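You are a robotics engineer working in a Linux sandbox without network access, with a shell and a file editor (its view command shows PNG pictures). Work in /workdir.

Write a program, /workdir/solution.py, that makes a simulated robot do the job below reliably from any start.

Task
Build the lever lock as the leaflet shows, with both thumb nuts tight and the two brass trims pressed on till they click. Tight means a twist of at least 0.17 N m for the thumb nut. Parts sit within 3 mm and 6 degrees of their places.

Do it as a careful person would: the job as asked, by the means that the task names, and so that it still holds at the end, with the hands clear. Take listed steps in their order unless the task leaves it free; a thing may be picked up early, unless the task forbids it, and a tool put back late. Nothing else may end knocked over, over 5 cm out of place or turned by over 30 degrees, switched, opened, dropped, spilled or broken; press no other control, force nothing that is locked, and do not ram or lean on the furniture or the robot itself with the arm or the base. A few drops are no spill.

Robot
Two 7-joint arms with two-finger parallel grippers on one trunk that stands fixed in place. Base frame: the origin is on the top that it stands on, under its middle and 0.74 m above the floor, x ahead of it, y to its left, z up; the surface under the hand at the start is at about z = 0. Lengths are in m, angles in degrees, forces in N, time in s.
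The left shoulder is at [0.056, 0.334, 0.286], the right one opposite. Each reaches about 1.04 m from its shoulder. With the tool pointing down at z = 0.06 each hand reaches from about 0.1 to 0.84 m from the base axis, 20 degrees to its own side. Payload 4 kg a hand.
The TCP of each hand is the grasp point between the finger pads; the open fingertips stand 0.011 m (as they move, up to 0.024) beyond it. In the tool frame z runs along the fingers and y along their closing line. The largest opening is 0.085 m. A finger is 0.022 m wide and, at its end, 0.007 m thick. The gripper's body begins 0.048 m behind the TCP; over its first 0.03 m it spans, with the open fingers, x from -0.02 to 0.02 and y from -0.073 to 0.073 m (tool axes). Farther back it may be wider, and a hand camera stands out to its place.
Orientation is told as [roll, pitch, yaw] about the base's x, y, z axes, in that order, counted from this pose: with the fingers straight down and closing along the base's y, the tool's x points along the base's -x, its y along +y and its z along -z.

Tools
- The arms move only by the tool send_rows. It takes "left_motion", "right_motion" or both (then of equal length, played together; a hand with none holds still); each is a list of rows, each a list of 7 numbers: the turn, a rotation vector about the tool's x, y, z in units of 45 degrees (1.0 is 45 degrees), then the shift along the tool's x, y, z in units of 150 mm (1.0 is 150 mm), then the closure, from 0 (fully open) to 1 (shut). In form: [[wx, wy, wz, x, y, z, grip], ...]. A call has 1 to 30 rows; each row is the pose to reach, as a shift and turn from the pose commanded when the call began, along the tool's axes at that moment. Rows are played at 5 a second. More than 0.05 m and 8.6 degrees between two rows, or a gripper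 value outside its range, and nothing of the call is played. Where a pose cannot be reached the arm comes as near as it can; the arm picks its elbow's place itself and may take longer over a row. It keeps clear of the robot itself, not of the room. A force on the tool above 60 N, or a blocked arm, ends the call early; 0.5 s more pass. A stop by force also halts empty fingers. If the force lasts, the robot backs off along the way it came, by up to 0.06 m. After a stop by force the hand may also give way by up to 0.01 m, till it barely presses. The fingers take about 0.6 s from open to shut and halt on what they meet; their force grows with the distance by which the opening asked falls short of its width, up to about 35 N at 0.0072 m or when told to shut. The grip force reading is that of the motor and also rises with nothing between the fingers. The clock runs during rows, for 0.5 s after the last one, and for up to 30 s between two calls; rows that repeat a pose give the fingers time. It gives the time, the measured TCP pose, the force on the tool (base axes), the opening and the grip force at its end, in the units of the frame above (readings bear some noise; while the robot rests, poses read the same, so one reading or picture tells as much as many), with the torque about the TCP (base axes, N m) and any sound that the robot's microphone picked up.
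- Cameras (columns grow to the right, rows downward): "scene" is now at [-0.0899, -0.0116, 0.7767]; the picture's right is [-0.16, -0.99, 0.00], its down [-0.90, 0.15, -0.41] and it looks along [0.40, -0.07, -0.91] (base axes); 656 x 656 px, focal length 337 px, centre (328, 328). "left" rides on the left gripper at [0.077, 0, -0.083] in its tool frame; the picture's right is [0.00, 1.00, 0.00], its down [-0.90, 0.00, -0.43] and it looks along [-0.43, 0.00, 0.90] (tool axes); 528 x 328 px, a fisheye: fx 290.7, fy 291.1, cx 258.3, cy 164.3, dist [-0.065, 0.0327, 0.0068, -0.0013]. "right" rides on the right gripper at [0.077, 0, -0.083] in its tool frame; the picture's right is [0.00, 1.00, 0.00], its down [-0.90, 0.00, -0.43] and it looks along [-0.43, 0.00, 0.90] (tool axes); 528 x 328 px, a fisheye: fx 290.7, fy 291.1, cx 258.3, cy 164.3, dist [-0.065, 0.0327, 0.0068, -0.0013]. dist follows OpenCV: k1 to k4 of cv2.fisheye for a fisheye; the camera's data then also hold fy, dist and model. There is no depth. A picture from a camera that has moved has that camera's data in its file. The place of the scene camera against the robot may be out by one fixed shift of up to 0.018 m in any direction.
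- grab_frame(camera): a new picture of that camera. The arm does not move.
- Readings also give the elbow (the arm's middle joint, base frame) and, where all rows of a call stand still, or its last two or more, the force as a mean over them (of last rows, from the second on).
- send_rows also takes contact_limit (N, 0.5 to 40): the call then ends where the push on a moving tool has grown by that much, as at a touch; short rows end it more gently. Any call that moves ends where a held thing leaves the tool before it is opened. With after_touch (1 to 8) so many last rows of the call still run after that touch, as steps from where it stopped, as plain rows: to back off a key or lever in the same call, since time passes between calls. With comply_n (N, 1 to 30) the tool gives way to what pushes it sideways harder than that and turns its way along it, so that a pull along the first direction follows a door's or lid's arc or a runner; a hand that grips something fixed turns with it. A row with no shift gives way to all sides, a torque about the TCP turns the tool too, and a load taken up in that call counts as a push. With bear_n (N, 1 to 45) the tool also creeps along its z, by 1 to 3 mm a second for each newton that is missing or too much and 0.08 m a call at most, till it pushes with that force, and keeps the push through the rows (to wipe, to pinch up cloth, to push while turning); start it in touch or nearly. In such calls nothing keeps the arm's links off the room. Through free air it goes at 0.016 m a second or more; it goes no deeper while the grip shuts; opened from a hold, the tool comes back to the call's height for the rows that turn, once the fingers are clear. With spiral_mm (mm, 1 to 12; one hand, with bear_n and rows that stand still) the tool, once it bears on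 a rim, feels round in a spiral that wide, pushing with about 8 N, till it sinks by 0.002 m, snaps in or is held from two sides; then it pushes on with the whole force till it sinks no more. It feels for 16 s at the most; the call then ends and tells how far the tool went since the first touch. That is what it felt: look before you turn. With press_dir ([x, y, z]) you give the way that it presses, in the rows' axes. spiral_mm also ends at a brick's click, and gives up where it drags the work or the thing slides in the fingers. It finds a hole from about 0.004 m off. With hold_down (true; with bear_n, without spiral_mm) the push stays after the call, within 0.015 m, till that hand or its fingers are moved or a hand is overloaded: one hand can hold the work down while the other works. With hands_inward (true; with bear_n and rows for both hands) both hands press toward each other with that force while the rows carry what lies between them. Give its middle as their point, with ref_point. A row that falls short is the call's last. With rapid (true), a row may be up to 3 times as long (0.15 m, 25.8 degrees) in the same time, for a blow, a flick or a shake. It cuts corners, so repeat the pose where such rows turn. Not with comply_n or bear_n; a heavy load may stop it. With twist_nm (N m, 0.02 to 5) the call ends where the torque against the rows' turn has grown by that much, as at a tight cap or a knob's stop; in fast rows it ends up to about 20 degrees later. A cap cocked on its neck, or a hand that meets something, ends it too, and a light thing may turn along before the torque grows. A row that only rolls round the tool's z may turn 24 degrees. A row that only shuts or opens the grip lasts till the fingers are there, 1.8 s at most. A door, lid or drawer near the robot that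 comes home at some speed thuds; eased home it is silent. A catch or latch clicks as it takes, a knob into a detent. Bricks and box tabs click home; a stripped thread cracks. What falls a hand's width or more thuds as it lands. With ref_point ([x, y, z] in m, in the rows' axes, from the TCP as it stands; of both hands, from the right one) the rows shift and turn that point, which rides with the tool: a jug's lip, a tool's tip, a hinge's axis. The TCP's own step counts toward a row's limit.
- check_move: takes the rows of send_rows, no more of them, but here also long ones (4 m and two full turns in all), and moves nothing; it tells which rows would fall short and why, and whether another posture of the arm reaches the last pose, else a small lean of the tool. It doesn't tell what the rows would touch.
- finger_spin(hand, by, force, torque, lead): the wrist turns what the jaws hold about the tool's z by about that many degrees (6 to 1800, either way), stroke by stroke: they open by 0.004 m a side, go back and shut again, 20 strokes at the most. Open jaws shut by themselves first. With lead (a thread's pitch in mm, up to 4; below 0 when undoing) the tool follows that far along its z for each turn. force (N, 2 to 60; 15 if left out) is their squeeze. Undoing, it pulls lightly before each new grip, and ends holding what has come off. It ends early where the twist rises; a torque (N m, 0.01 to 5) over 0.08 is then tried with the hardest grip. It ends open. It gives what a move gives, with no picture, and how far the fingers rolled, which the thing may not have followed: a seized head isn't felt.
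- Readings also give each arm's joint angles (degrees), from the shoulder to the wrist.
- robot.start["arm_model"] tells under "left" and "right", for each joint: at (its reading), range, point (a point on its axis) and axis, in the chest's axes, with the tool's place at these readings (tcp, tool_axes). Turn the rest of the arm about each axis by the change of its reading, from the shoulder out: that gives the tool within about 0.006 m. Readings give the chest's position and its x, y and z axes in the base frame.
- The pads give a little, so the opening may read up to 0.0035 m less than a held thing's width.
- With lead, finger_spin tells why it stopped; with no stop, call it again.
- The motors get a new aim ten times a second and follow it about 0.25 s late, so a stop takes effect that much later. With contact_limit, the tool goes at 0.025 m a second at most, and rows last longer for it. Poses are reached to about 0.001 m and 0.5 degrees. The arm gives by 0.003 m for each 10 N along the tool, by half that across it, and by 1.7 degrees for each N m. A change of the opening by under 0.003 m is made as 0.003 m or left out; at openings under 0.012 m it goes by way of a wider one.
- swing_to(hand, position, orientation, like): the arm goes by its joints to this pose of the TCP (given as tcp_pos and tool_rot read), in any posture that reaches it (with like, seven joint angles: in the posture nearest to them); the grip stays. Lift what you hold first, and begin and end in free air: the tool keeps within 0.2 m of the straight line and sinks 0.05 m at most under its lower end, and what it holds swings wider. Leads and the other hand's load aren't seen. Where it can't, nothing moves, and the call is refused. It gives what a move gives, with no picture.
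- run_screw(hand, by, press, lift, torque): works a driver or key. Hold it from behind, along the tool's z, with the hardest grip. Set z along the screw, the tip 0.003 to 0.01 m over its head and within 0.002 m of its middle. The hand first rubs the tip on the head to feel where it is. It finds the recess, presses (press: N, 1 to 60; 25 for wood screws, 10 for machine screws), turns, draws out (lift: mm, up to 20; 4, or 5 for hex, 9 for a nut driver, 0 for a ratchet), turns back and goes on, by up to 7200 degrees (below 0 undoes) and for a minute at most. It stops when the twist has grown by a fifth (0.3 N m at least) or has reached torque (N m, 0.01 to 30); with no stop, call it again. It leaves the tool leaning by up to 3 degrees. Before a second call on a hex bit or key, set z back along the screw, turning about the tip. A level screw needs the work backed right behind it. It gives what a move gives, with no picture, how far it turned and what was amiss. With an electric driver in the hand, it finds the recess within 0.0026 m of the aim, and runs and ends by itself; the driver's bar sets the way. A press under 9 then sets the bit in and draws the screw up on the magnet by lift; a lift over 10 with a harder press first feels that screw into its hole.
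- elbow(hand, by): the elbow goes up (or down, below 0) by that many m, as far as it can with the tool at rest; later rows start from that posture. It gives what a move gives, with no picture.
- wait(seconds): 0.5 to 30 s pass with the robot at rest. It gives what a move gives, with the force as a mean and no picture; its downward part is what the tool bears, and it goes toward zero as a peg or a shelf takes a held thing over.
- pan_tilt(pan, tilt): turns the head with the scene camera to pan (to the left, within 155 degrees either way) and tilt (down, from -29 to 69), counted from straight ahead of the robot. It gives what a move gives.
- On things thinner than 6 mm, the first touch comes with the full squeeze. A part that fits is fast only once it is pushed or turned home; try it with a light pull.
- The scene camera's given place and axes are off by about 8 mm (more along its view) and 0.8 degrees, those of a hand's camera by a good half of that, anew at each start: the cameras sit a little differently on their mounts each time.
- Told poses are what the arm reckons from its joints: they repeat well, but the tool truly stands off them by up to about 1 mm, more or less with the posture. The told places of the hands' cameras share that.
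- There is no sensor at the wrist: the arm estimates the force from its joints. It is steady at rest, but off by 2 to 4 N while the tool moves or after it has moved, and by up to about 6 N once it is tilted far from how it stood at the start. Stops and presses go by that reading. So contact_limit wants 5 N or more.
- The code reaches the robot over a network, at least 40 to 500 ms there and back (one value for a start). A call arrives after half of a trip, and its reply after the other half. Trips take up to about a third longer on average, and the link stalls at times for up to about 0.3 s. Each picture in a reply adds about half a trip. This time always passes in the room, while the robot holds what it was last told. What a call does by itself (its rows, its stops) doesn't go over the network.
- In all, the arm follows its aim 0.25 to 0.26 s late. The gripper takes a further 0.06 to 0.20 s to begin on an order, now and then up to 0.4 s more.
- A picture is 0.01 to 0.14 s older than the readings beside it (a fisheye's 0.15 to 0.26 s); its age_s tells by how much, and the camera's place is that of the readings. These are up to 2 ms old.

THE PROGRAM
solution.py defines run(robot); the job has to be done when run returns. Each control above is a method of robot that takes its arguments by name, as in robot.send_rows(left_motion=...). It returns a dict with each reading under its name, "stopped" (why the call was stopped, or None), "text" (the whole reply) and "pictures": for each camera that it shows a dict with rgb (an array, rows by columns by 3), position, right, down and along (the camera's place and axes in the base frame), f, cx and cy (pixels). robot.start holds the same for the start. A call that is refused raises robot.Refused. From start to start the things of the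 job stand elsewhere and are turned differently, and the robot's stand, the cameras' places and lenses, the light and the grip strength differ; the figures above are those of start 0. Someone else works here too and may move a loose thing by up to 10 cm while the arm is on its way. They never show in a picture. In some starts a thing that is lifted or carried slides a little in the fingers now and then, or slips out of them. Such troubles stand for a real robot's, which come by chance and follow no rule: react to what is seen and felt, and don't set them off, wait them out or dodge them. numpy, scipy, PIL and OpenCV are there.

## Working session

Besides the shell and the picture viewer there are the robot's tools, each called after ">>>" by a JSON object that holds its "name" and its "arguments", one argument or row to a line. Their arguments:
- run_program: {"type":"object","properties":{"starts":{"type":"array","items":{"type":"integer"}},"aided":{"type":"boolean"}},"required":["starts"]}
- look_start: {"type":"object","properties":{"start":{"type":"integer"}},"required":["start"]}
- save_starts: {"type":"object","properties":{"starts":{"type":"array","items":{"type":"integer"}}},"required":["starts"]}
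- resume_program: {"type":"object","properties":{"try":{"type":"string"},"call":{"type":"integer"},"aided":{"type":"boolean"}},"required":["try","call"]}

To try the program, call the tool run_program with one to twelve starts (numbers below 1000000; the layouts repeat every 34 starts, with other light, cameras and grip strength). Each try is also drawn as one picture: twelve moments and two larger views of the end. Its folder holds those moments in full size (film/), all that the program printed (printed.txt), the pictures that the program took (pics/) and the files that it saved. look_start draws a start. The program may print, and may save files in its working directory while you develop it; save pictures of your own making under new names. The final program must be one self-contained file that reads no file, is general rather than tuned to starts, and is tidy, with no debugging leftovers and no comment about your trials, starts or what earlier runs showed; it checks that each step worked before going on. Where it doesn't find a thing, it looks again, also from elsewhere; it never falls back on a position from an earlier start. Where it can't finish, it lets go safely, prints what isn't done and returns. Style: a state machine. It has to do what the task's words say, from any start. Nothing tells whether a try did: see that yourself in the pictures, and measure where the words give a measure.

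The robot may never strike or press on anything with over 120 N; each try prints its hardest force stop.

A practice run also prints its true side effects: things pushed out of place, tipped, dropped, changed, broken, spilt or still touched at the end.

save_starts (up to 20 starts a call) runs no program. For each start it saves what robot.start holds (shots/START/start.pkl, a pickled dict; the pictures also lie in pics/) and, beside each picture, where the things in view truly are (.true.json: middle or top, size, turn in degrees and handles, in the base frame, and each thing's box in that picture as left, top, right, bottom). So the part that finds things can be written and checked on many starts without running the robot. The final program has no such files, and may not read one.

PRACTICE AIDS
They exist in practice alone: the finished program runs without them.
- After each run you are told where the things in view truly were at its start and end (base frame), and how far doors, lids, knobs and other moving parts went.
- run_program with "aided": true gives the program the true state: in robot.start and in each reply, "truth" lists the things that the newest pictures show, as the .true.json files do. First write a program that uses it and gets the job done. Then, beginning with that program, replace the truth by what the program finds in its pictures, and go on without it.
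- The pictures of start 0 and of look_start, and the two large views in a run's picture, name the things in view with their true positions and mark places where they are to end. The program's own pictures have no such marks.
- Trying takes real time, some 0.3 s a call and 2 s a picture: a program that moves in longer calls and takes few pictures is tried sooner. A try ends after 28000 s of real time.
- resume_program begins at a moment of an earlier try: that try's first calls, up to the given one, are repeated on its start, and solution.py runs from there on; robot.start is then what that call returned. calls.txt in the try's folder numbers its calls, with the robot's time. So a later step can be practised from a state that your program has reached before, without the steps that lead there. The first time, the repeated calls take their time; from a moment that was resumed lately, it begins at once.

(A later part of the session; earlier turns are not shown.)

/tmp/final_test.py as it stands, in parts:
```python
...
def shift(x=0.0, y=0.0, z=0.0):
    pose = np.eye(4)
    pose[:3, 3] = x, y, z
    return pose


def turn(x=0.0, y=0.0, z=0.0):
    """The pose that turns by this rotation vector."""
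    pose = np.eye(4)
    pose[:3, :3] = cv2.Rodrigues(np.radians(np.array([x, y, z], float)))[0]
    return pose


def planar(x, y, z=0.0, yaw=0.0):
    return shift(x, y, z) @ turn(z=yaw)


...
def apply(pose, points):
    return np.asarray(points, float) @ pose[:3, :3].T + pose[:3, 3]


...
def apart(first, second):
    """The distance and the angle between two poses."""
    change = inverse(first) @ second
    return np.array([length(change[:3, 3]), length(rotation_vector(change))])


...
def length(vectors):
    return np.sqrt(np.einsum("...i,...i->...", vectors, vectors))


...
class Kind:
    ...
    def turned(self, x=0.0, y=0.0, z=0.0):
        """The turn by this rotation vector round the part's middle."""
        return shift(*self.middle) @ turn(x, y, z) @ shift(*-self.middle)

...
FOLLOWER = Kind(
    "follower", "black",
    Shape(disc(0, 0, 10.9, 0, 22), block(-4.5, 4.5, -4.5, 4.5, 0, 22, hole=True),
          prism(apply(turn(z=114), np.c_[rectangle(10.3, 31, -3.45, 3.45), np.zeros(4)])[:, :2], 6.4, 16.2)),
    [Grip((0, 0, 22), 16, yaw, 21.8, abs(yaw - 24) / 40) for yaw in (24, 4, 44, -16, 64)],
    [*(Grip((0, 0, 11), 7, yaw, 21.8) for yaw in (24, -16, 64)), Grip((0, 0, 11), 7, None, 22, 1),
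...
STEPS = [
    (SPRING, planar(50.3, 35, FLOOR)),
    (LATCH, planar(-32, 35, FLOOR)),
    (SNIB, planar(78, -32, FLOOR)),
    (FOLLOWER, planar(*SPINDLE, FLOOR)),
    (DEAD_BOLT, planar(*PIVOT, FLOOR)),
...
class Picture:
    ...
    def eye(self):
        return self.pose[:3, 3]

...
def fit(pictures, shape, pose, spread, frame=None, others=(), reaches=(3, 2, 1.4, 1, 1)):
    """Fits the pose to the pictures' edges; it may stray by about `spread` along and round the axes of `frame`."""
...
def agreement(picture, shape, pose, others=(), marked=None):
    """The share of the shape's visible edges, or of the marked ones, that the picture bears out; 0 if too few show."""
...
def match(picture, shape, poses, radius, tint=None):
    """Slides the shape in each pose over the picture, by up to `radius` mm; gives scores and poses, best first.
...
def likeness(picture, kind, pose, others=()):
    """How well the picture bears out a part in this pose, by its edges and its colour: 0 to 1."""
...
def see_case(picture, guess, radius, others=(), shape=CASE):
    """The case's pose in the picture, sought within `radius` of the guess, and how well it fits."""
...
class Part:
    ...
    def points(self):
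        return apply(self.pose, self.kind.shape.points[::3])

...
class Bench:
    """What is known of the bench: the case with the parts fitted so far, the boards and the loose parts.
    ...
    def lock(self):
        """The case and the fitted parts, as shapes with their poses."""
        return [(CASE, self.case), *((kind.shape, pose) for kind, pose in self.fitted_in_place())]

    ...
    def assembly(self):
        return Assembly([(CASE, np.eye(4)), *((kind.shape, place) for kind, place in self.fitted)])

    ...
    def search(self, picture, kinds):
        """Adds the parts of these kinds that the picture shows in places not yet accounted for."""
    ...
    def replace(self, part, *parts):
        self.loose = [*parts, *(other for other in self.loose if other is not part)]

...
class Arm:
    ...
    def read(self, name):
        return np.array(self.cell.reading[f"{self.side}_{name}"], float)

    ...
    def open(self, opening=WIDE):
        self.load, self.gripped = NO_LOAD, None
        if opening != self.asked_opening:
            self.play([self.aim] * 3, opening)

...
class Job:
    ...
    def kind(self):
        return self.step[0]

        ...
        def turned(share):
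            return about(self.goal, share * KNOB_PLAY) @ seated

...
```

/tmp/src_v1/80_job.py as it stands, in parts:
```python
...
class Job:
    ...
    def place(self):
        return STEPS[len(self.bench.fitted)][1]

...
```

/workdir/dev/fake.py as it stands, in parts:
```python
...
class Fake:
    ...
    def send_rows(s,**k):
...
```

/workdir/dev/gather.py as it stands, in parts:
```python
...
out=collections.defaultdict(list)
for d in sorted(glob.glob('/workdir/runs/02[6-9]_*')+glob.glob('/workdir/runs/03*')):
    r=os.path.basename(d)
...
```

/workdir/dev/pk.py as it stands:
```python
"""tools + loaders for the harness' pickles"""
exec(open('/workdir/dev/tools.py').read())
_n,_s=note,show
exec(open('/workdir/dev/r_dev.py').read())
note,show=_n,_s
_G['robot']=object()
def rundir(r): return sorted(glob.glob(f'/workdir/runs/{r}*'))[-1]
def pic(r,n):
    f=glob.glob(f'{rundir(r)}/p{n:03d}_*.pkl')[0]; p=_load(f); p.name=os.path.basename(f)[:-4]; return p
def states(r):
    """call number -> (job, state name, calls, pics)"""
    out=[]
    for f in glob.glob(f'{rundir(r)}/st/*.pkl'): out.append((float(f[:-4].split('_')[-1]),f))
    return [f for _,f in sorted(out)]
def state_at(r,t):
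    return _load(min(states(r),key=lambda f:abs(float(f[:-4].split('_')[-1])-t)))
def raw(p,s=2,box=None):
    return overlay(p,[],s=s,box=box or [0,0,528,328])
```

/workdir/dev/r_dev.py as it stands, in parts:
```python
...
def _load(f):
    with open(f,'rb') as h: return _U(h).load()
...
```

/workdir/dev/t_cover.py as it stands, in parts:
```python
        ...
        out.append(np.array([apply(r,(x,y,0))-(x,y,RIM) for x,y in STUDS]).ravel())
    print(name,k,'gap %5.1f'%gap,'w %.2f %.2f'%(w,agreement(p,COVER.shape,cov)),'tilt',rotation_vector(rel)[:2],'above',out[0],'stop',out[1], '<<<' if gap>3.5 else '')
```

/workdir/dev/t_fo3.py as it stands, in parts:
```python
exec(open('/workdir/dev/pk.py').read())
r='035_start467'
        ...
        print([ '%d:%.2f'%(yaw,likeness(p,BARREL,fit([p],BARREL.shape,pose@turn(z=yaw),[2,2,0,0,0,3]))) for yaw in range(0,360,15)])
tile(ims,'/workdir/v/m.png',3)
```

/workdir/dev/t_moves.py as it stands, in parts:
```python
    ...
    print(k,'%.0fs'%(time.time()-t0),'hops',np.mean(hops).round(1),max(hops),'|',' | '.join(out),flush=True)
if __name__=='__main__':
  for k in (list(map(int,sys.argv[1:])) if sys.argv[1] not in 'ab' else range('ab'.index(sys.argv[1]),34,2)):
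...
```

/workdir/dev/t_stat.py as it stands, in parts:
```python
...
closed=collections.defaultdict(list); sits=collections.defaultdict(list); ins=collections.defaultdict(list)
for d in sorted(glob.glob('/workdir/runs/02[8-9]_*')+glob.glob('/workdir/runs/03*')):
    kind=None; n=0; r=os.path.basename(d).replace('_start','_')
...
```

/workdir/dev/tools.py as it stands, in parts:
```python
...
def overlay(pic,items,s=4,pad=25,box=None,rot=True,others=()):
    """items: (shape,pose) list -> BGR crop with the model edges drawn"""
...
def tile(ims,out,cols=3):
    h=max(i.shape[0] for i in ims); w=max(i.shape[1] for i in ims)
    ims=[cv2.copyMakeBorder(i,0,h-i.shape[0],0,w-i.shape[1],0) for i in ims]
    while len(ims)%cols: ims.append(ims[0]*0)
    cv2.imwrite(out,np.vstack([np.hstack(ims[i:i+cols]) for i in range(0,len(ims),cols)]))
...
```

```bash
cd /workdir && awk '/^#(698|701|702|703|704) /{f=1} /^#(699|705) /{f=0} f' runs/035_start487/text.txt | grep -e '^#' -e '^left' -e stopped | cut -c1-150; cat src/60_arm.py
```

```text
#698 send_rows {'contact_limit': 6}
left_tcp_pos: [0.2846, -0.1375, 0.0976]
left_tool_rot: [0.2, 0.0, 130.8]
left_ft_force: [-1.9, 1.6, 4.0]
left_wrist_torque: [-0.12, -0.42, 0.3]
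left_width: 0.0356
left_gripper_force: 44.3
left_joint angles: [64.3, 40.7, 0.3, 88.3, -0.5, 51.0, -14.5]
left_elbow: [0.184, 0.0851, 0.6047]
left joints allow a turn about the tool's z of: [240.0, -210.0]
#701 send_rows {}
left_tcp_pos: [0.2847, -0.1375, 0.0976]
left_tool_rot: [0.2, 0.1, 133.1]
left_ft_force: [-0.8, 2.1, 3.6]
left_wrist_torque: [-0.11, -0.22, 0.22]
left_width: 0.0356
left_gripper_force: 43.7
left_joint angles: [64.7, 40.6, 0.9, 88.4, -1.0, 50.9, -16.5]
left_elbow: [0.182, 0.0852, 0.6052]
left joints allow a turn about the tool's z of: [240.0, -200.0]
#702 send_rows {}
left_tcp_pos: [0.2847, -0.1378, 0.0976]
left_tool_rot: [0.2, 0.1, 134.6]
left_ft_force: [-0.5, 3.1, 5.6]
left_wrist_torque: [-0.27, -0.14, 0.21]
left_width: 0.0356
left_gripper_force: 44.4
left_joint angles: [64.9, 40.6, 1.3, 88.4, -1.3, 50.8, -17.6]
left_elbow: [0.181, 0.0839, 0.6051]
left joints allow a turn about the tool's z of: [240.0, -200.0]
#703 send_rows {}
left_tcp_pos: [0.2849, -0.1398, 0.1016]
left_tool_rot: [0.7, 0.3, 136.2]
left_ft_force: [-0.2, -0.6, 7.6]
left_wrist_torque: [-0.05, -0.27, 0.18]
left_width: 0.0356
left_gripper_force: 42.3
left_joint angles: [64.8, 40.3, 1.5, 88.2, -2.0, 51.0, -18.7]
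left_elbow: [0.1809, 0.0859, 0.6071]
left joints allow a turn about the tool's z of: [240.0, -200.0]
stopped in row 2 (left hand): the force on the tool passed its limit at 60 N (the readings are from after the stop); the commanded pose is now the mea
#704 send_rows {}
left_tcp_pos: [0.2846, -0.1396, 0.1017]
left_tool_rot: [0.4, 0.6, 137.6]
left_ft_force: [-0.7, 0.0, 16.7]
left_wrist_torque: [-0.27, 0.12, 0.2]
left_width: 0.0356
left_gripper_force: 39.9
left_joint angles: [65.5, 40.1, 2.1, 88.6, -2.0, 50.7, -20.3]
left_elbow: [0.177, 0.085, 0.6077]
left joints allow a turn about the tool's z of: [240.0, -200.0]


# ----------------------------------------------------------------------------------------------
# The robot's controls
# ----------------------------------------------------------------------------------------------

class Arm:
    def __init__(self, cell, side):
        self.cell, self.side = cell, side
        self.limb = Limb(cell.reading["arm_model"][side], np.array(cell.reading["chest position"]))
        self.aim, self.asked_opening = self.tool, WIDE
        self.mount, self.frames = CAMERA_MOUNT, []
        self.load, self.gripped = NO_LOAD, None
        self.lens = self.picture(cell.reading["pictures"][side])

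    def read(self, name):
        return np.array(self.cell.reading[f"{self.side}_{name}"], float)

    @property
    def tool(self):
        pose = shift(*self.read("tcp_pos") * 1000)
        pose[:3, :3] = Rotation.from_euler("xyz", self.read("tool_rot"), degrees=True).as_matrix()
        return pose @ DOWN

    @property
    def opening(self):
        return float(self.read("width")) * 1000

    @property
    def joints(self):
        return self.read("joint angles")

    @property
    def twist(self):
        """The torque round the upright on the hand, in N m: the mean of its reading and of what the arm's give tells."""
        return (self.read("wrist_torque")[2] + yaw_of(self.tool @ inverse(self.aim)) / 1.7) / 2

    @property
    def balls(self):
        return arm_balls(self.limb, self.joints, self.load)

    def play(self, poses, opening=None, **options):
        """Plays one row for each pose, with one opening or one for each; tells why the call was stopped, if it was."""
        openings = np.broadcast_to(self.asked_opening if opening is None else opening, len(poses))
        self.asked_opening = float(openings[-1])
        steps = [inverse(self.aim) @ pose for pose in poses]
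        rows = np.c_[[rotation_vector(step) / 45 for step in steps], [step[:3, 3] / 150 for step in steps],
                     np.clip(1 - openings / WIDE, 0, 1)].tolist()
        reply = self.cell.call("send_rows", **{f"{self.side}_motion": rows}, **options)
        stopped = reply["stopped"] or ("out of reach" in reply["text"] and "out of reach")
        if stopped and "row's line" in stopped:
            way = poses[-1][:3, 3] - self.aim[:3, 3]
            self.aim = between(self.aim, poses[-1], (self.tool[:3, 3] - self.aim[:3, 3]) @ way / (way @ way + 1e-9))
        else:
            self.aim = self.tool if stopped else poses[-1]
        self.check_grip(reply)
        return stopped

    def check_grip(self, reply):
        if self.gripped and ("left the tool" in (reply["stopped"] or "") or self.opening < 2):
            self.load, self.gripped = NO_LOAD, None
            raise Slipped(f"it slipped out of the {self.side} hand")
        if self.gripped and self.opening < self.gripped - 3.5:
            self.gripped = self.opening
            raise Trouble(f"it has turned in the {self.side} hand")

    def move(self, target, opening=None, step=45.0, rest=0, **options):
        """Goes straight to the target, `step` mm a row."""
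        start, change = self.aim, inverse(self.aim) @ target
        count = int(max(length(change[:3, 3]) / step, length(rotation_vector(change)) / 8)) + 1
        poses = [between(start, target, (row + 1) / count) for row in range(count)] + [target] * rest
        for first in range(0, len(poses), 30):
            stopped = self.play(poses[first:first + 30], opening, **options)
            if stopped:
                return stopped
        return None

    def feel(self, target, step=1.2):
        """Goes gently toward the target, until something stops it twice; tells whether it got there."""
        return any(not self.move(target, step=step, contact_limit=6) or length((self.aim - target)[:3, 3]) < 1.5 for _ in range(2))

    def open(self, opening=WIDE):
        self.load, self.gripped = NO_LOAD, None
        if opening != self.asked_opening:
            self.play([self.aim] * 3, opening)

    def close_on(self, width):
        """Shuts the fingers; tells whether they met something of this width."""
        self.play([self.aim] * 3, 0)
        return self.holds(width)

    def holds(self, width):
        return abs(self.opening - width + 0.5) < 2.5

    def swing(self, joints, tool=None, halvings=3):
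        """Goes by the joints to this posture. A swing that is refused is made in halves or, if it is short, in rows."""
        tool = self.limb.frames(joints)[2] if tool is None else tool
        angles = Rotation.from_matrix((tool @ DOWN)[:3, :3]).as_euler("xyz", degrees=True)
        try:
            reply = self.cell.call("swing_to", hand=self.side, position=(tool[:3, 3] / 1000).tolist(),
                                   orientation=angles.tolist(), like=joints.tolist())
        except NoWay:
            if np.abs(joints - self.joints).max() > 25 and halvings:
                self.swing((joints + self.joints) / 2, None, halvings - 1)
                return self.swing(joints, tool, halvings - 1)
            if np.abs(joints - self.joints).max() > 25:
                raise
            stopped = self.move(tool, step=15, contact_limit=15)
        else:
            stopped = reply["stopped"]
            self.aim = self.tool if stopped else tool
            self.check_grip(reply)
        if stopped or length(self.tool[:3, 3] - tool[:3, 3]) > 15:
            raise Trouble(f"the {self.side} arm was stopped on its way")

    def rise(self):
        above = raised(self.aim, self.load)
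        above = self.cell.room.aloft(above, self.load) if self.cell.room else above
        if above[2, 3] > self.aim[2, 3] + 3:
            self.move(above, step=25)

    def picture(self, frame):
        """The frame as a picture from this hand; the first ones with open fingers also place the camera."""
        if self.opening > WIDE - 0.6 and len(self.frames) < 8:
            mount, worth = measure_mount([*self.frames, frame], self.mount if self.frames else None)
            if worth > 0.62:
                self.mount, self.frames = mount, [*self.frames, frame]
        picture = Picture(frame, self.side, self.tool, self.opening)
        picture.pose = self.tool @ self.mount
        return picture

    def look(self):
        time.sleep(0.3)
        picture = self.picture(self.cell.call("grab_frame", camera=self.side)["pictures"][self.side])
        picture.balls = np.r_[self.balls[:12], self.cell.other(self).balls]
        return picture


class Cell:
    """The robot with both arms, in its room."""

    def __init__(self, robot):
        self.robot, self.reading = robot, robot.start
        self.arms = [Arm(self, side) for side in ("left", "right")]
        self.room, self.sounds = None, set()

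    def call(self, name, **arguments):
        try:
            reply = getattr(self.robot, name)(**arguments)
        except self.robot.Refused as refusal:
            raise NoWay(f"{name} was refused: {refusal}") from None
        if "left_tcp_pos" in reply:
            self.reading = reply
        self.sounds.update(line[6:].strip() for line in reply["text"].splitlines() if line.startswith("heard:"))
        return reply

    def other(self, arm):
        return self.arms[arm is self.arms[0]]

    def travel(self, arm, tools, roomy=False):
        """Takes the hand to the first pose, in a posture from which it can go straight on to the others."""
        for first in self.room.aloft(tools[0], arm.load), tools[0]:
            if path := self.room.stance(arm.limb, [first, *tools], roomy):
                break
        else:
            raise NoWay(f"the {arm.side} hand does not reach there")
        arm.rise()
        stops = self.clear_route(arm, path)
        for joints in stops[:-1]:
            arm.swing(joints)
        arm.swing(stops[-1], first)
        if first[2, 3] > tools[0][2, 3]:
            arm.move(tools[0], step=15, contact_limit=12)

    def clear_route(self, arm, path):
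        """Postures that lead the arm to the path's start. The other arm makes way, or else is passed where it stands."""
        other, there = self.other(arm), np.concatenate([arm_balls(arm.limb, joints) for joints in path])
        route = self.room.route(arm.limb, arm.joints, path[0], arm.load)
        if route and self.make_way(other, np.r_[route[1], there]):
            return route[0]
        if self.make_way(other, there) or (self.make_way(arm, other.balls[4:] + (0, 0, 0, 60)) and self.make_way(other, there)):
            if route := self.room.route(arm.limb, arm.joints, path[0], arm.load, other.balls):
                return route[0]
        raise NoWay(f"the {arm.side} hand finds no way there")

    def passes(self, arm, tool):
        """Whether the arm can go straight to this pose from where it is, clear of the room and the other arm."""
        joints = arm.joints
        for share in np.linspace(0.2, 1, 5):
            joints = arm.limb.solve(joints, between(arm.aim, tool, share))
            balls = arm_balls(arm.limb, joints, arm.load)
            if not arm.limb.easy(joints, 0.3) or min(self.room.gap(balls), ball_gap(balls, self.other(arm).balls) - 15) < 8:
                return False
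        return True

    def bring(self, arm, tools, points, things):
        """Like `travel`, for a hand whose load, with these points, is to stay low over the things on the bench."""
        path = self.room.stance(arm.limb, tools)
        ends = np.array([arm.aim[:3, 3], tools[0][:3, 3]])
        relief = Relief(ends.mean(0), things, length(ends[1] - ends[0]) / 2 + 350)
        route = path and self.room.skim(arm.limb, arm.joints, path[0], arm.load, points, relief)
        if not route or not self.make_way(self.other(arm), np.concatenate([route[1], *(arm_balls(arm.limb, joints) for joints in path)])):
            note("high carry")
            return self.travel(arm, [raised(tools[0], arm.load), *tools])
        stops = route[0]
        arm.move(shift(z=max(0, arm.limb.frames(stops[0])[2][2, 3] - arm.aim[2, 3])) @ arm.aim, step=8)
        for joints in stops[1:]:
            arm.swing(joints)

    def make_way(self, arm, swept):
        """Parks the arm clear of the swept balls, if it is among them; tells whether it is clear now."""
        enough = min(35, ball_gap(arm.balls[:1], swept) - 8)
        if ball_gap(arm.balls, swept) > enough:
            return True
        arm.rise()
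        spots = []
        for bearing, radius, height in itertools.product(range(-160, 161, 16), (130, 200, 300, 420, 560), (340, 480)):
            joints = self.room.tucked(arm.limb, np.r_[bearing, 20, 0, 90, 0, 70, arm.joints[6]], radius, height)
            balls = arm_balls(arm.limb, joints, arm.load)
            gap = ball_gap(balls, swept)
            if gap > enough and self.room.gap(balls) > 20 and arm.limb.within(joints):
                behind = any(self.room.gap(arm_balls(arm.limb, share)) < 0 for share in np.linspace(joints, [0, *joints[1:]], 12))
                spots.append((np.abs(joints - arm.joints).max() - 0.4 * min(gap, 250) + 150 * behind, joints))
        spots = [joints for _, joints in sorted(spots, key=lambda spot: spot[0])]
        for joints, effort in (*zip(spots[:20], itertools.repeat(0)), *zip(spots[:9:4], itertools.repeat(1000))):
            route = self.room.route(arm.limb, arm.joints, joints, arm.load, self.other(arm).balls, effort)
            if route:
                for stop in route[0]:
                    arm.swing(stop)
                return True
        return False

    def stand_back(self, point):
        """Takes each arm away from the point and from the other arm, as far as that can be done."""
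        for arm in self.arms:
            with contextlib.suppress(NoWay):
                self.make_way(arm, np.r_[[[*point, 200]], self.other(arm).balls[4:] + (0, 0, 0, 60)])
```

```bash
cd /workdir && cat > dev/t_nut2.py <<'EOF'
import glob,re,collections,numpy as np,os
for d in sorted(glob.glob('/workdir/runs/03[3-9]*')):
    r=os.path.basename(d).replace('_start','_'); txt=open(d+'/text.txt').read() if os.path.exists(d+'/text.txt') else ''
    side=None; rows=[]
    for l in open(d+'/log.txt'):
        m=re.match(r'\d+ \d+s plan (.*?) (left|right) ',l)
        if m: side=m[2]
        m=re.match(r'(\d+) \d+s ~stroke (\S+) (\S+) (\S+) (\S+) \[.*\] (\S+)',l)
        if m: rows.append([float(x) for x in m.groups()])
        if re.search(r's tight|did not run down',l) and rows:
            a=np.array(rows); rows=[]
            m=re.search(r'#%d send_rows.*?%s_gripper_force: (\S+)'%(a[-1,0],side),txt,re.S)
            idle=a[a[:,1]>3]
            print(r,side[0],m and m[1],'n',len(a),'h %.1f'%a[-1,1],'idle %.2f'%(np.median(idle[:,2]) if len(idle) else 0),' '.join('%.2f/%.1f'%(x[2],x[5]-20) for x in a[-6:]),'' if 'tight -' in l or re.search(r's tight',l) else 'FAIL')
EOF
python dev/t_nut2.py
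```

```text
033_377 l 44.9 n 28 h -1.2 idle 0.03 0.18/3.3 0.34/2.9 0.13/2.9 0.20/3.3 0.28/3.3 0.28/3.3 
033_377 l 44.1 n 25 h 0.5 idle 0.04 0.01/3.3 0.04/2.6 -0.13/2.9 0.39/3.3 0.53/3.3 0.51/3.3 
033_379 l 52.1 n 25 h 0.9 idle -0.10 -0.02/2.8 -0.06/2.4 0.06/2.8 0.30/2.8 0.20/2.4 0.24/2.8 
033_379 r 51.2 n 24 h 0.5 idle -0.06 -0.06/3.1 -0.07/2.8 -0.04/2.8 0.24/3.1 0.28/2.4 0.26/3.1 
033_393 l 32.5 n 27 h 0.9 idle 0.03 0.24/2.3 0.24/3.2 0.19/3.2 0.11/3.2 0.19/3.2 0.25/3.2 
033_393 l 33.0 n 32 h -1.4 idle 0.07 0.25/3.2 0.25/3.2 0.30/3.2 0.36/3.2 0.16/3.2 0.38/3.2 
033_394 r 47.8 n 30 h -0.4 idle -0.05 -0.08/2.8 -0.18/2.8 0.02/3.1 0.12/3.1 0.26/3.1 0.25/3.1 
033_394 r 47.8 n 26 h 1.0 idle -0.06 -0.07/3.1 0.09/3.1 0.01/2.8 0.17/3.1 0.20/3.1 0.16/3.1 
033_399 l 39.8 n 27 h -0.0 idle -0.08 0.11/2.8 0.10/3.3 0.20/3.3 0.10/3.3 0.13/3.3 0.18/3.3 
033_399 r 40.5 n 27 h 0.1 idle 0.03 0.13/3.3 0.21/3.3 0.17/3.3 0.32/3.3 0.37/3.3 0.36/3.3 
033_400 l 46.5 n 24 h 0.3 idle 0.04 -0.10/2.8 -0.02/2.8 0.07/3.3 0.28/3.3 0.38/2.8 0.49/2.8 
033_400 l 46.6 n 27 h -0.4 idle 0.01 0.04/3.3 0.19/2.8 0.11/2.8 0.26/3.3 0.27/3.3 0.41/3.3 
034_423 l 39.7 n 27 h -0.4 idle -0.04 -0.02/3.3 0.13/3.3 0.17/3.3 0.25/3.3 0.40/2.8 0.49/2.8 
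034_423 r 39.6 n 29 h -1.0 idle -0.04 0.24/2.8 0.02/2.8 -0.01/2.8 0.12/3.3 0.10/3.3 0.18/3.3 
034_430 l 64.5 n 24 h -0.1 idle 0.01 0.01/2.8 -0.01/2.8 -0.05/3.2 0.26/3.2 0.46/2.8 0.30/3.2 
034_430 l 64.6 n 25 h 0.5 idle -0.03 -0.09/2.8 0.00/2.8 -0.00/2.8 0.55/3.2 0.47/2.8 0.48/2.8 
034_431 r 64.1 n 25 h 0.2 idle -0.03 0.02/2.9 -0.01/2.3 0.12/2.9 0.49/3.2 0.38/2.9 0.41/2.3 
034_431 l 63.6 n 24 h -0.1 idle -0.04 0.05/2.9 -0.02/2.9 0.57/2.9 0.09/2.3 0.50/2.9 0.43/2.9 
034_435 l 39.4 n 37 h -2.9 idle -0.03 0.10/3.2 0.10/3.2 0.15/3.2 0.15/3.2 0.19/3.2 0.25/3.2 
034_435 r 39.5 n 25 h 0.4 idle 0.00 -0.03/2.8 0.06/3.2 0.03/3.2 0.32/3.2 0.35/3.2 0.38/3.2 
034_437 l 40.5 n 24 h 1.7 idle -0.01 -0.00/2.8 0.04/3.2 -0.03/3.2 0.33/3.2 0.40/2.8 0.35/2.8 
034_437 l 41.0 n 30 h -0.7 idle -0.04 0.10/3.2 0.01/3.2 0.13/3.2 0.16/3.2 0.18/3.2 0.19/3.2 
034_438 r 41.8 n 24 h 0.3 idle -0.02 0.09/2.7 -0.09/3.0 0.02/3.0 0.25/3.0 0.40/2.7 0.28/2.7 
034_438 r 41.2 n 25 h 0.5 idle -0.02 -0.07/2.7 -0.06/2.7 0.11/3.0 0.31/3.0 0.26/3.0 0.29/2.7 
034_439 l 57.7 n 25 h 0.1 idle 0.06 0.13/3.2 0.06/2.8 0.33/2.3 0.25/3.2 0.26/3.2 0.52/2.8 
034_439 l 57.5 n 25 h 1.3 idle 0.04 0.10/2.8 0.04/2.8 0.05/3.2 0.38/3.2 0.42/3.2 0.50/3.2 
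034_440 r 43.6 n 25 h 0.1 idle 0.04 0.08/2.8 0.07/2.8 0.19/2.8 0.38/3.1 0.46/3.1 0.41/3.1 
034_440 r 43.3 n 25 h 0.9 idle 0.04 0.22/3.1 0.04/3.1 0.20/2.8 0.40/3.1 0.34/2.4 0.28/3.1 
034_441 r 47.8 n 28 h 0.3 idle -0.01 0.11/3.2 0.01/3.2 0.11/3.2 0.21/3.2 0.23/3.2 0.32/3.2 
034_441 r 47.2 n 25 h 1.4 idle -0.03 0.03/3.2 -0.09/3.2 0.12/2.8 0.23/3.2 0.32/3.2 0.32/3.2 
035_443 l 44.6 n 31 h -1.1 idle -0.06 0.05/3.1 0.12/3.1 0.05/3.1 0.15/3.1 0.16/3.1 0.24/3.1 
035_443 r 44.9 n 36 h -3.1 idle 0.01 -0.14/2.7 -0.18/2.7 -0.02/2.7 -0.02/2.7 -0.05/2.7 -0.03/3.1 FAIL
035_443 r 44.6 n 15 h -3.2 idle 0.00 0.00/3.1 0.02/3.1 0.14/3.1 -0.05/3.1 0.15/3.1 0.18/3.1 FAIL
035_443 l 44.3 n 12 h -3.1 idle 0.00 0.10/3.1 0.14/3.1 0.14/3.1 0.19/3.1 0.05/3.1 0.08/3.1 FAIL
035_443 l 44.6 n 13 h -3.3 idle 0.00 0.10/2.7 0.09/2.7 0.10/2.4 -0.02/2.4 0.10/2.4 -0.01/2.4 FAIL
035_443 r 44.6 n 4 h -1.0 idle 0.00 0.11/2.4 0.23/2.4 0.26/2.4 0.23/2.4 
035_448 l 37.8 n 24 h 0.4 idle -0.03 -0.01/2.8 -0.02/3.2 -0.03/3.2 0.23/3.2 0.29/3.2 0.35/3.2 
035_448 r 37.8 n 31 h -0.3 idle 0.01 0.35/2.8 0.15/3.2 0.07/3.2 0.17/3.2 0.06/3.2 0.44/3.2 
035_449 l 37.2 n 27 h 0.8 idle 0.05 0.18/3.2 0.40/2.9 0.32/2.9 0.15/3.2 0.15/3.2 0.28/3.2 
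035_449 l 38.0 n 26 h 0.6 idle 0.05 0.07/3.2 0.05/2.9 0.37/2.9 0.28/2.9 0.09/2.9 0.27/2.9 
035_450 l 54.6 n 30 h -1.0 idle -0.06 -0.02/2.8 -0.05/2.8 -0.05/3.2 0.21/3.2 0.36/3.2 0.38/3.2 
035_450 l 55.0 n 25 h 1.2 idle -0.04 -0.03/3.2 -0.17/2.3 -0.02/2.8 0.20/3.2 0.19/3.2 0.32/3.2 
035_451 l 56.6 n 24 h 1.2 idle -0.10 -0.17/2.8 -0.06/2.8 -0.11/3.2 0.20/3.2 0.40/2.8 0.46/2.8 
035_451 l 56.7 n 26 h 1.2 idle -0.08 -0.04/3.2 0.17/3.2 0.43/2.8 0.05/3.2 0.03/3.2 0.20/3.2 
035_453 l 37.5 n 29 h -0.7 idle 0.03 0.15/3.2 0.16/3.2 -0.04/3.2 0.15/3.2 0.27/3.2 0.32/3.2 
035_453 r 36.7 n 26 h 0.2 idle -0.02 -0.05/2.7 0.10/2.7 0.06/3.2 0.23/3.2 0.19/3.2 0.35/3.2 
035_454 r 49.8 n 24 h 1.4 idle -0.04 0.01/3.1 -0.06/2.8 0.32/3.1 -0.07/2.8 0.19/3.1 0.29/2.4 
035_454 l 49.9 n 23 h 1.2 idle 0.02 0.16/2.8 0.18/2.8 0.18/2.8 0.26/3.1 0.40/2.8 0.28/2.8 
035_459 l 55.8 n 26 h 0.5 idle -0.06 -0.03/3.3 0.21/2.9 0.16/3.3 0.05/3.3 0.07/3.3 0.19/3.3 
035_459 l 55.6 n 29 h -0.5 idle -0.05 0.46/3.3 0.19/2.9 0.10/2.9 0.12/3.3 0.13/3.3 0.23/3.3 
035_467 r 45.4 n 25 h 0.5 idle -0.08 -0.04/2.9 -0.15/3.1 0.04/3.1 0.33/3.1 0.25/3.1 0.34/3.1 
035_467 l 45.7 n 28 h -0.4 idle -0.11 0.09/2.4 -0.02/2.9 0.07/2.9 0.12/2.9 0.19/2.9 0.33/3.1 
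035_487 l 44.8 n 26 h 0.8 idle 0.07 0.07/2.8 0.35/2.8 0.21/3.2 0.32/3.2 0.24/3.2 0.37/3.2 
035_487 r 44.5 n 25 h 0.9 idle -0.08 -0.20/2.4 -0.10/3.2 0.05/3.2 0.12/3.2 0.36/2.8 0.22/2.8 
```

```bash
cd /workdir && awk '/^#(69[5-9]|70[0-9]|71[0-9]|72[0-9]) /{f=1} f' runs/035_start487/text.txt | grep -e '^#' -e '^left_tcp' -e '^left_ft' -e '^left_width' -e '^left_tool' | paste - - - - - | sed 's/left_//g; s/send_rows//' | cut -c1-160; tail -12 runs/035_start487/log.txt | cut -c1-150; cat runs/035_start487/printed.txt | tail; ls runs/035_start487 | grep -v '^[op][0-9]'
```

```text
#695 grab_frame {'camera': 'left'}	#696  {}	tcp_pos: [0.2845, -0.138, 0.132]	tool_rot: [0.2, 0.0, 130.8]	ft_force: [-0.3, -0.4, -0.7]
width: 0.0356	#697  {'contact_limit': 6}	tcp_pos: [0.2846, -0.1375, 0.0976]	tool_rot: [0.2, 0.0, 130.8]	ft_force: [-1.6, 1.2, 2.2]
width: 0.0356	#698  {'contact_limit': 6}	tcp_pos: [0.2846, -0.1375, 0.0976]	tool_rot: [0.2, 0.0, 130.8]	ft_force: [-1.9, 1.6, 4.0]
width: 0.0356	#699  {}	tcp_pos: [0.2846, -0.1375, 0.0976]	tool_rot: [0.2, 0.0, 130.8]	ft_force: [-1.9, 1.7, 4.1]
width: 0.0356	#700  {}	tcp_pos: [0.2846, -0.1375, 0.0976]	tool_rot: [0.1, 0.1, 131.9]	ft_force: [-1.6, 1.4, 4.6]
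width: 0.0356	#701  {}	tcp_pos: [0.2847, -0.1375, 0.0976]	tool_rot: [0.2, 0.1, 133.1]	ft_force: [-0.8, 2.1, 3.6]
width: 0.0356	#702  {}	tcp_pos: [0.2847, -0.1378, 0.0976]	tool_rot: [0.2, 0.1, 134.6]	ft_force: [-0.5, 3.1, 5.6]
width: 0.0356	#703  {}	tcp_pos: [0.2849, -0.1398, 0.1016]	tool_rot: [0.7, 0.3, 136.2]	ft_force: [-0.2, -0.6, 7.6]
width: 0.0356	#704  {}	tcp_pos: [0.2846, -0.1396, 0.1017]	tool_rot: [0.4, 0.6, 137.6]	ft_force: [-0.7, 0.0, 16.7]
width: 0.0356	#705  {}	tcp_pos: [0.2847, -0.1395, 0.1017]	tool_rot: [0.3, 0.5, 139.2]	ft_force: [-1.0, -0.2, 15.7]
width: 0.0356	#706  {}	tcp_pos: [0.2848, -0.1395, 0.1017]	tool_rot: [0.3, 0.5, 140.4]	ft_force: [-1.4, 0.8, 15.6]
width: 0.0356	#707  {}	tcp_pos: [0.285, -0.1393, 0.1017]	tool_rot: [0.5, 0.5, 142.0]	ft_force: [-1.5, 0.2, 17.0]
width: 0.0356	#708  {}	tcp_pos: [0.285, -0.1393, 0.1017]	tool_rot: [0.4, 0.5, 143.4]	ft_force: [0.5, -1.0, 16.3]
width: 0.0356	#709  {}	tcp_pos: [0.2849, -0.1394, 0.1017]	tool_rot: [0.3, 0.5, 144.7]	ft_force: [0.5, 1.2, 16.1]
width: 0.0356	#710  {}	tcp_pos: [0.2849, -0.1393, 0.1017]	tool_rot: [0.5, 0.8, 146.2]	ft_force: [0.0, 1.0, 15.6]
width: 0.0356	#711  {}	tcp_pos: [0.285, -0.1397, 0.1017]	tool_rot: [0.4, 0.9, 147.5]	ft_force: [-0.5, 0.7, 15.5]
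width: 0.0356	#712  {}	tcp_pos: [0.2854, -0.1399, 0.1017]	tool_rot: [0.6, 0.7, 148.9]	ft_force: [-0.9, -1.3, 14.1]
width: 0.0356	#713  {}	tcp_pos: [0.2857, -0.1405, 0.1014]	tool_rot: [0.3, 0.8, 150.1]	ft_force: [-1.1, -1.5, 14.9]
width: 0.0356	#714  {}	tcp_pos: [0.2861, -0.1401, 0.101]	tool_rot: [0.3, 1.1, 151.3]	ft_force: [1.0, -0.7, 15.0]
width: 0.0356	#715  {}	tcp_pos: [0.2864, -0.1405, 0.1009]	tool_rot: [0.3, 0.9, 131.9]	ft_force: [1.2, -2.3, 14.8]
width: 0.0356	#716  {}	tcp_pos: [0.2855, -0.1399, 0.1008]	tool_rot: [0.4, 1.0, 138.1]	ft_force: [-0.8, -1.5, 15.3]
width: 0.0356	#717  {}	tcp_pos: [0.2855, -0.1399, 0.1008]	tool_rot: [0.4, 1.0, 138.1]	ft_force: [-0.9, -1.6, 15.2]
width: 0.0356	#718  {}	tcp_pos: [0.2854, -0.1398, 0.1007]	tool_rot: [0.4, 1.0, 138.1]	ft_force: [-2.7, -0.8, -0.3]
width: 0.046	#719  {}	tcp_pos: [0.2839, -0.136, 0.1063]	tool_rot: [-0.1, 0.1, 138.1]	ft_force: [-0.9, 0.2, 0.2]
width: 0.046	#720  {}	tcp_pos: [0.2836, -0.1359, 0.1366]	tool_rot: [-0.1, 0.1, 138.1]	ft_force: [-2.7, 1.2, -0.7]
width: 0.046	#721  {}	tcp_pos: [0.2835, -0.1361, 0.1367]	tool_rot: [-0.1, 0.1, 138.1]	ft_force: [-2.7, 1.3, -0.8]
width: 0.0852	#722 grab_frame {'camera': 'left'}			
716 1443s >> release 19
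717 1444s !! send_rows None ['stops so far: 1, the hardest at 60 N']
718 1446s !! send_rows None ['stops so far: 1, the hardest at 60 N']
719 1447s !! send_rows None ['stops so far: 1, the hardest at 60 N']
720 1448s !! send_rows None ['stops so far: 1, the hardest at 60 N']
721 1450s !! send_rows None ['stops so far: 1, the hardest at 60 N']
721 1450s >> inspect 19
722 1450s sits 1.54 [0.46 -0.22 -0.34] [-0.08 0.17 0.18]
722 1450s >> accept 19
722 1450s >> note_done 19
722 1450s >> choose 20
722 1450s >> finish 20
The lock is built.
aims.txt
calls.txt
film
film.png
log.txt
pics
printed.txt
solution.py
st
text.txt
```

```bash
cd /workdir && cat > dev/t_sit.py <<'EOF'
"""follower inspection samples from all runs: worth and the arm's own agreement"""
exec(open('/workdir/dev/pk.py').read())
import re
def samples(step):
    for d in sorted(glob.glob('/workdir/runs/02[6-9]_*')+glob.glob('/workdir/runs/03*')):
        log=open(d+'/log.txt').read()
        m=re.findall(r's case \[(.*?)\] (\S+) (\S+)',log)
        if not m: continue
        case=planar(*map(float,m[-1][0].split()[:2]),0,float(m[-1][1]))
        steps=[int(x) for x in re.findall(r'>> inspect (\d+)',log)]
        for k,f in zip(steps,sorted(glob.glob(d+'/p*_inspect.pkl'))):
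            if k==step and os.path.getsize(f)>1000:
                try: p=_load(f)
                except Exception as e: continue
                p.name=os.path.basename(d).replace('_start','_'); yield p,case
if __name__=='__main__':
    arm=length(FOLLOWER.shape.points[:,:2])>12
    rows=[]
    for p,case0 in samples(3):
        b=Bench(case0,None); b.fitted=STEPS[:3]; kind,place=STEPS[3]; others=b.lock()
        case,_=see_case(p,b.case,0,[(kind.shape,b.case@place)],b.assembly())
        pose=fit([p],kind.shape,case@place,[1.5,1.5,0.5,0.5,0.5,3],others=others)
        w=agreement(p,kind.shape,pose,others)+likeness(p,kind,pose,others)
        a=agreement(p,kind.shape,pose,others,arm)
        rows.append((a,w,p,pose,apart(pose,case@place)))
    rows.sort(key=lambda r:r[0])
    for a,w,p,pose,ap in rows: print(p.name,'arm %.2f worth %.2f'%(a,w),ap,end=' | ')
    ims=[]
    for a,w,p,pose,ap in rows[:18]:
        p.name+=' %.2f %.2f'%(a,w); ims.append((255*(overlay(p,[(FOLLOWER.shape,pose)],s=3,pad=(45,45))/255.)**0.6).astype(np.uint8))
    tile(ims,'/workdir/v/m.png',6)
EOF
OMP_NUM_THREADS=1 python dev/t_sit.py
```

```text
026_136 arm 0.14 worth 0.82 [0.48 1.77] | 035_459 arm 0.19 worth 0.97 [0.39 1.51] | 030_306 arm 0.23 worth 0.93 [0.82 2.44] | 035_448 arm 0.25 worth 0.97 [0.4 1.8] | 035_454 arm 0.31 worth 0.85 [1.12 0.16] | 030_308 arm 0.33 worth 1.05 [0.83 0.88] | 031_342 arm 0.42 worth 1.11 [0.78 0.17] | 031_340 arm 0.45 worth 0.91 [0.46 1.65] | 029_289 arm 0.47 worth 1.01 [0.37 1.14] | 029_293 arm 0.48 worth 1.04 [0.55 0.25] | 035_443 arm 0.52 worth 1.20 [0.31 0.59] | 031_348 arm 0.52 worth 1.00 [0.56 0.37] | 029_278 arm 0.53 worth 0.99 [0.36 0.35] | 030_309 arm 0.54 worth 1.12 [0.62 0.65] | 029_300 arm 0.58 worth 1.14 [0.47 0.93] | 035_467 arm 0.59 worth 1.12 [0.4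  0.51] | 034_439 arm 0.59 worth 1.04 [0.52 0.68] | 026_150 arm 0.60 worth 1.16 [0.42 0.75] | 033_396 arm 0.60 worth 1.23 [0.62 0.53] | 034_435 arm 0.60 worth 1.17 [0.47 0.46] | 028_235 arm 0.60 worth 1.17 [0.73 0.48] | 030_319 arm 0.61 worth 1.21 [0.26 1.23] | 034_441 arm 0.62 worth 1.16 [0.3 0.2] | 029_273 arm 0.62 worth 1.10 [0.39 0.78] | 035_449 arm 0.62 worth 1.11 [0.68 0.35] | 031_354 arm 0.62 worth 1.14 [0.48 0.36] | 028_219 arm 0.63 worth 1.13 [0.62 0.19] | 026_143 arm 0.63 worth 1.09 [0.13 0.3 ] | 028_237 arm 0.63 worth 1.24 [0.27 0.35] | 029_285 arm 0.63 worth 1.26 [0.66 0.66] | 028_230 arm 0.64 worth 1.17 [0.75 0.56] | 027_188 arm 0.64 worth 1.08 [0.64 0.47] | 027_191 arm 0.64 worth 1.10 [0.26 0.31] | 029_279 arm 0.64 worth 1.17 [0.52 0.73] | 034_423 arm 0.64 worth 1.23 [0.68 1.27] | 027_174 arm 0.65 worth 1.13 [0.5  0.27] | 031_358 arm 0.65 worth 1.00 [0.49 0.32] | 027_192 arm 0.65 worth 1.10 [0.47 0.53] | 034_430 arm 0.65 worth 1.12 [0.49 0.28] | 035_487 arm 0.65 worth 1.17 [0.17 0.29] | 028_229 arm 0.65 worth 1.05 [0.53 0.38] | 033_377 arm 0.66 worth 1.14 [0.3  0.29] | 030_307 arm 0.66 worth 1.25 [0.41 1.13] | 031_356 arm 0.67 worth 1.12 [0.5  0.82] | 027_196 arm 0.67 worth 1.15 [0.15 0.36] | 026_152 arm 0.67 worth 1.10 [0.45 0.34] | 034_437 arm 0.67 worth 1.17 [0.26 0.37] | 030_314 arm 0.67 worth 1.11 [0.42 0.27] | 028_233 arm 0.67 worth 1.09 [0.56 0.33] | 033_399 arm 0.68 worth 1.21 [0.45 0.61] | 033_394 arm 0.68 worth 1.11 [0.24 0.36] | 030_311 arm 0.68 worth 1.17 [0.55 0.35] | 026_138 arm 0.68 worth 1.11 [0.55 0.55] | 034_438 arm 0.68 worth 1.13 [0.46 0.71] | 034_419 arm 0.68 worth 1.21 [0.22 0.43] | 031_353 arm 0.69 worth 1.24 [0.25 0.3 ] | 035_453 arm 0.69 worth 1.30 [0.43 0.27] | 033_389 arm 0.69 worth 1.20 [0.6  0.18] | 028_236 arm 0.69 worth 1.10 [0.43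 0.24] | 027_195 arm 0.70 worth 1.07 [0.53 0.88] | 033_393 arm 0.71 worth 1.19 [0.42 0.45] | 027_194 arm 0.71 worth 1.16 [0.72 0.57] | 031_350 arm 0.71 worth 1.25 [0.32 0.66] | 029_296 arm 0.71 worth 1.16 [0.4  0.39] | 034_440 arm 0.71 worth 1.08 [0.68 0.39] | 033_400 arm 0.71 worth 1.22 [0.62 0.56] | 031_349 arm 0.71 worth 1.21 [0.18 0.45] | 026_141 arm 0.71 worth 1.12 [0.53 0.4 ] | 026_139 arm 0.72 worth 1.09 [0.33 0.37] | 026_144 arm 0.72 worth 1.09 [0.5  0.43] | 027_190 arm 0.72 worth 1.08 [0.52 0.35] | 034_431 arm 0.73 worth 1.08 [0.25 0.46] | 031_344 arm 0.73 worth 1.19 [0.39 0.15] | 027_189 arm 0.74 worth 1.20 [0.29 0.8 ] | 028_234 arm 0.75 worth 1.22 [0.36 0.32] | 028_215 arm 0.75 worth 1.17 [0.8  0.63] | 035_450 arm 0.75 worth 1.17 [0.53 0.57] | 035_451 arm 0.75 worth 1.26 [0.34 0.37] | 030_310 arm 0.77 worth 1.24 [0.51 0.28] | 033_379 arm 0.78 worth 1.21 [0.53 0.31] | 028_231 arm 0.78 worth 1.15 [0.69 0.2 ] | 033_385 arm 0.79 worth 1.26 [0.46 0.32] | 029_295 arm 0.82 worth 1.18 [0.39 0.47] | 026_146 arm 0.85 worth 1.30 [0.48 0.79] | 029_284 arm 0.88 worth 1.24 [0.34 0.92] | 026_145 arm 0.94 worth 1.27 [0.42 0.19] | 
```

View /workdir/v/m.png

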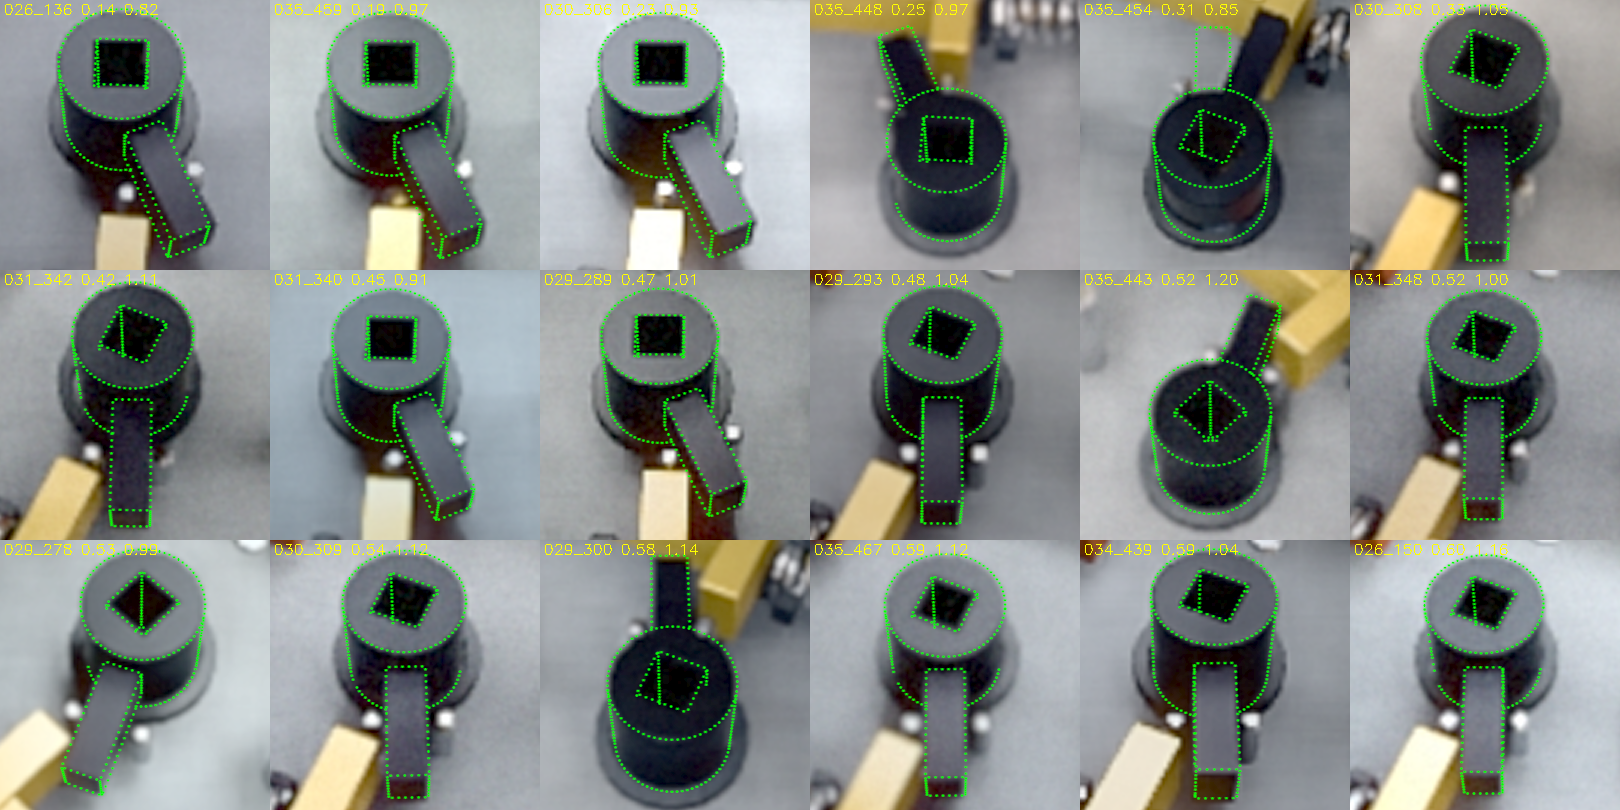

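```bash
cd /workdir && cat > dev/t_sit2.py <<'EOF'
__name__='x'
exec(open('/workdir/dev/t_sit.py').read())
step=int(sys.argv[1]); kind,place=STEPS[step]
rows=[]
for p,case0 in samples(step):
    b=Bench(case0,None); b.fitted=STEPS[:step]; others=b.lock()
    case,_=see_case(p,b.case,0,[(kind.shape,b.case@place)],b.assembly())
    def W(pose): return agreement(p,kind.shape,pose,others)+likeness(p,kind,pose,others)
    t0=time.time()
    near=[fit([p],kind.shape,case@place@turn(z=y),[1.5,1.5,0.5,0.5,0.5,3],others=others) for y in (0,-4,4)]
    wn=[W(x) for x in near]; 
    far=[fit([p],kind.shape,case@place@turn(z=y)@t,[2,2,2,4,4,4],shift(*apply(case@place,kind.middle)),others) for y in (-24,-12,0,12,24) for t in (np.eye(4),*(shift(z=2)@kind.turned(*a) for a in ((14,0),(-14,0),(0,14),(0,-14))))]
    mid=shift(*kind.middle)
    far=[(W(x),apart(x@mid,case@place@mid)) for x in far]
    far=max([f for f in far if not np.all(f[1]<(3,8))],key=lambda f:f[0],default=(0,0))
    rows.append((far[0]-max(wn),p.name,wn[0],max(wn),apart(near[np.argmax(wn)],case@place),far,time.time()-t0))
rows.sort(key=lambda r:-r[0])
for r in rows[:12]: print('%.2f %s w0 %.2f wn %.2f'%r[:4],r[4],'far %.2f'%r[5][0],r[5][1],'%.1fs'%r[6])
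print('lowest',sorted((round(r[3],2),r[1]) for r in rows)[:8]); print('most turned',sorted((round(r[4][1],1),r[1]) for r in rows)[-8:])
EOF
OMP_NUM_THREADS=1 python dev/t_sit2.py 3
```

```text
0.13 035_454 w0 0.85 wn 0.87 [1.04 2.83] far 1.00 [ 4.94 27.83] 0.4s
0.05 026_136 w0 0.82 wn 0.92 [0.45 4.37] far 0.97 [ 1.53 13.07] 0.5s
0.01 031_340 w0 0.91 wn 0.91 [0.46 1.65] far 0.93 [ 2.74 12.03] 0.4s
0.00 035_448 w0 0.97 wn 1.05 [0.42 3.6 ] far 1.05 [ 3.54 11.67] 0.5s
-0.03 034_431 w0 1.08 wn 1.08 [0.25 0.46] far 1.05 [ 3.02 12.33] 0.4s
-0.06 035_487 w0 1.17 wn 1.18 [0.27 0.44] far 1.12 [2.49 8.33] 0.5s
-0.06 029_289 w0 1.01 wn 1.01 [0.37 1.14] far 0.95 [ 4.44 22.98] 0.4s
-0.06 034_419 w0 1.21 wn 1.21 [0.22 0.43] far 1.15 [ 2.19 13.03] 0.4s
-0.07 035_459 w0 0.97 wn 1.09 [0.46 3.84] far 1.02 [ 1.71 11.81] 0.5s
-0.08 029_278 w0 0.99 wn 0.99 [0.36 0.35] far 0.91 [ 4.23 23.32] 0.5s
-0.08 031_358 w0 1.00 wn 1.00 [0.49 0.32] far 0.92 [ 2.05 16.65] 0.4s
-0.08 035_443 w0 1.20 wn 1.20 [0.31 0.59] far 1.11 [ 1.8 11.1] 0.4s
lowest [(0.87, '035_454'), (0.91, '031_340'), (0.92, '026_136'), (0.99, '029_278'), (1.0, '031_348'), (1.0, '031_358'), (1.01, '029_289'), (1.04, '029_293')]
most turned [(np.float64(1.2), '030_319'), (np.float64(1.3), '034_423'), (np.float64(1.6), '031_340'), (np.float64(2.8), '035_454'), (np.float64(3.6), '035_448'), (np.float64(3.8), '035_459'), (np.float64(4.4), '026_136'), (np.float64(4.5), '030_306')]
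```

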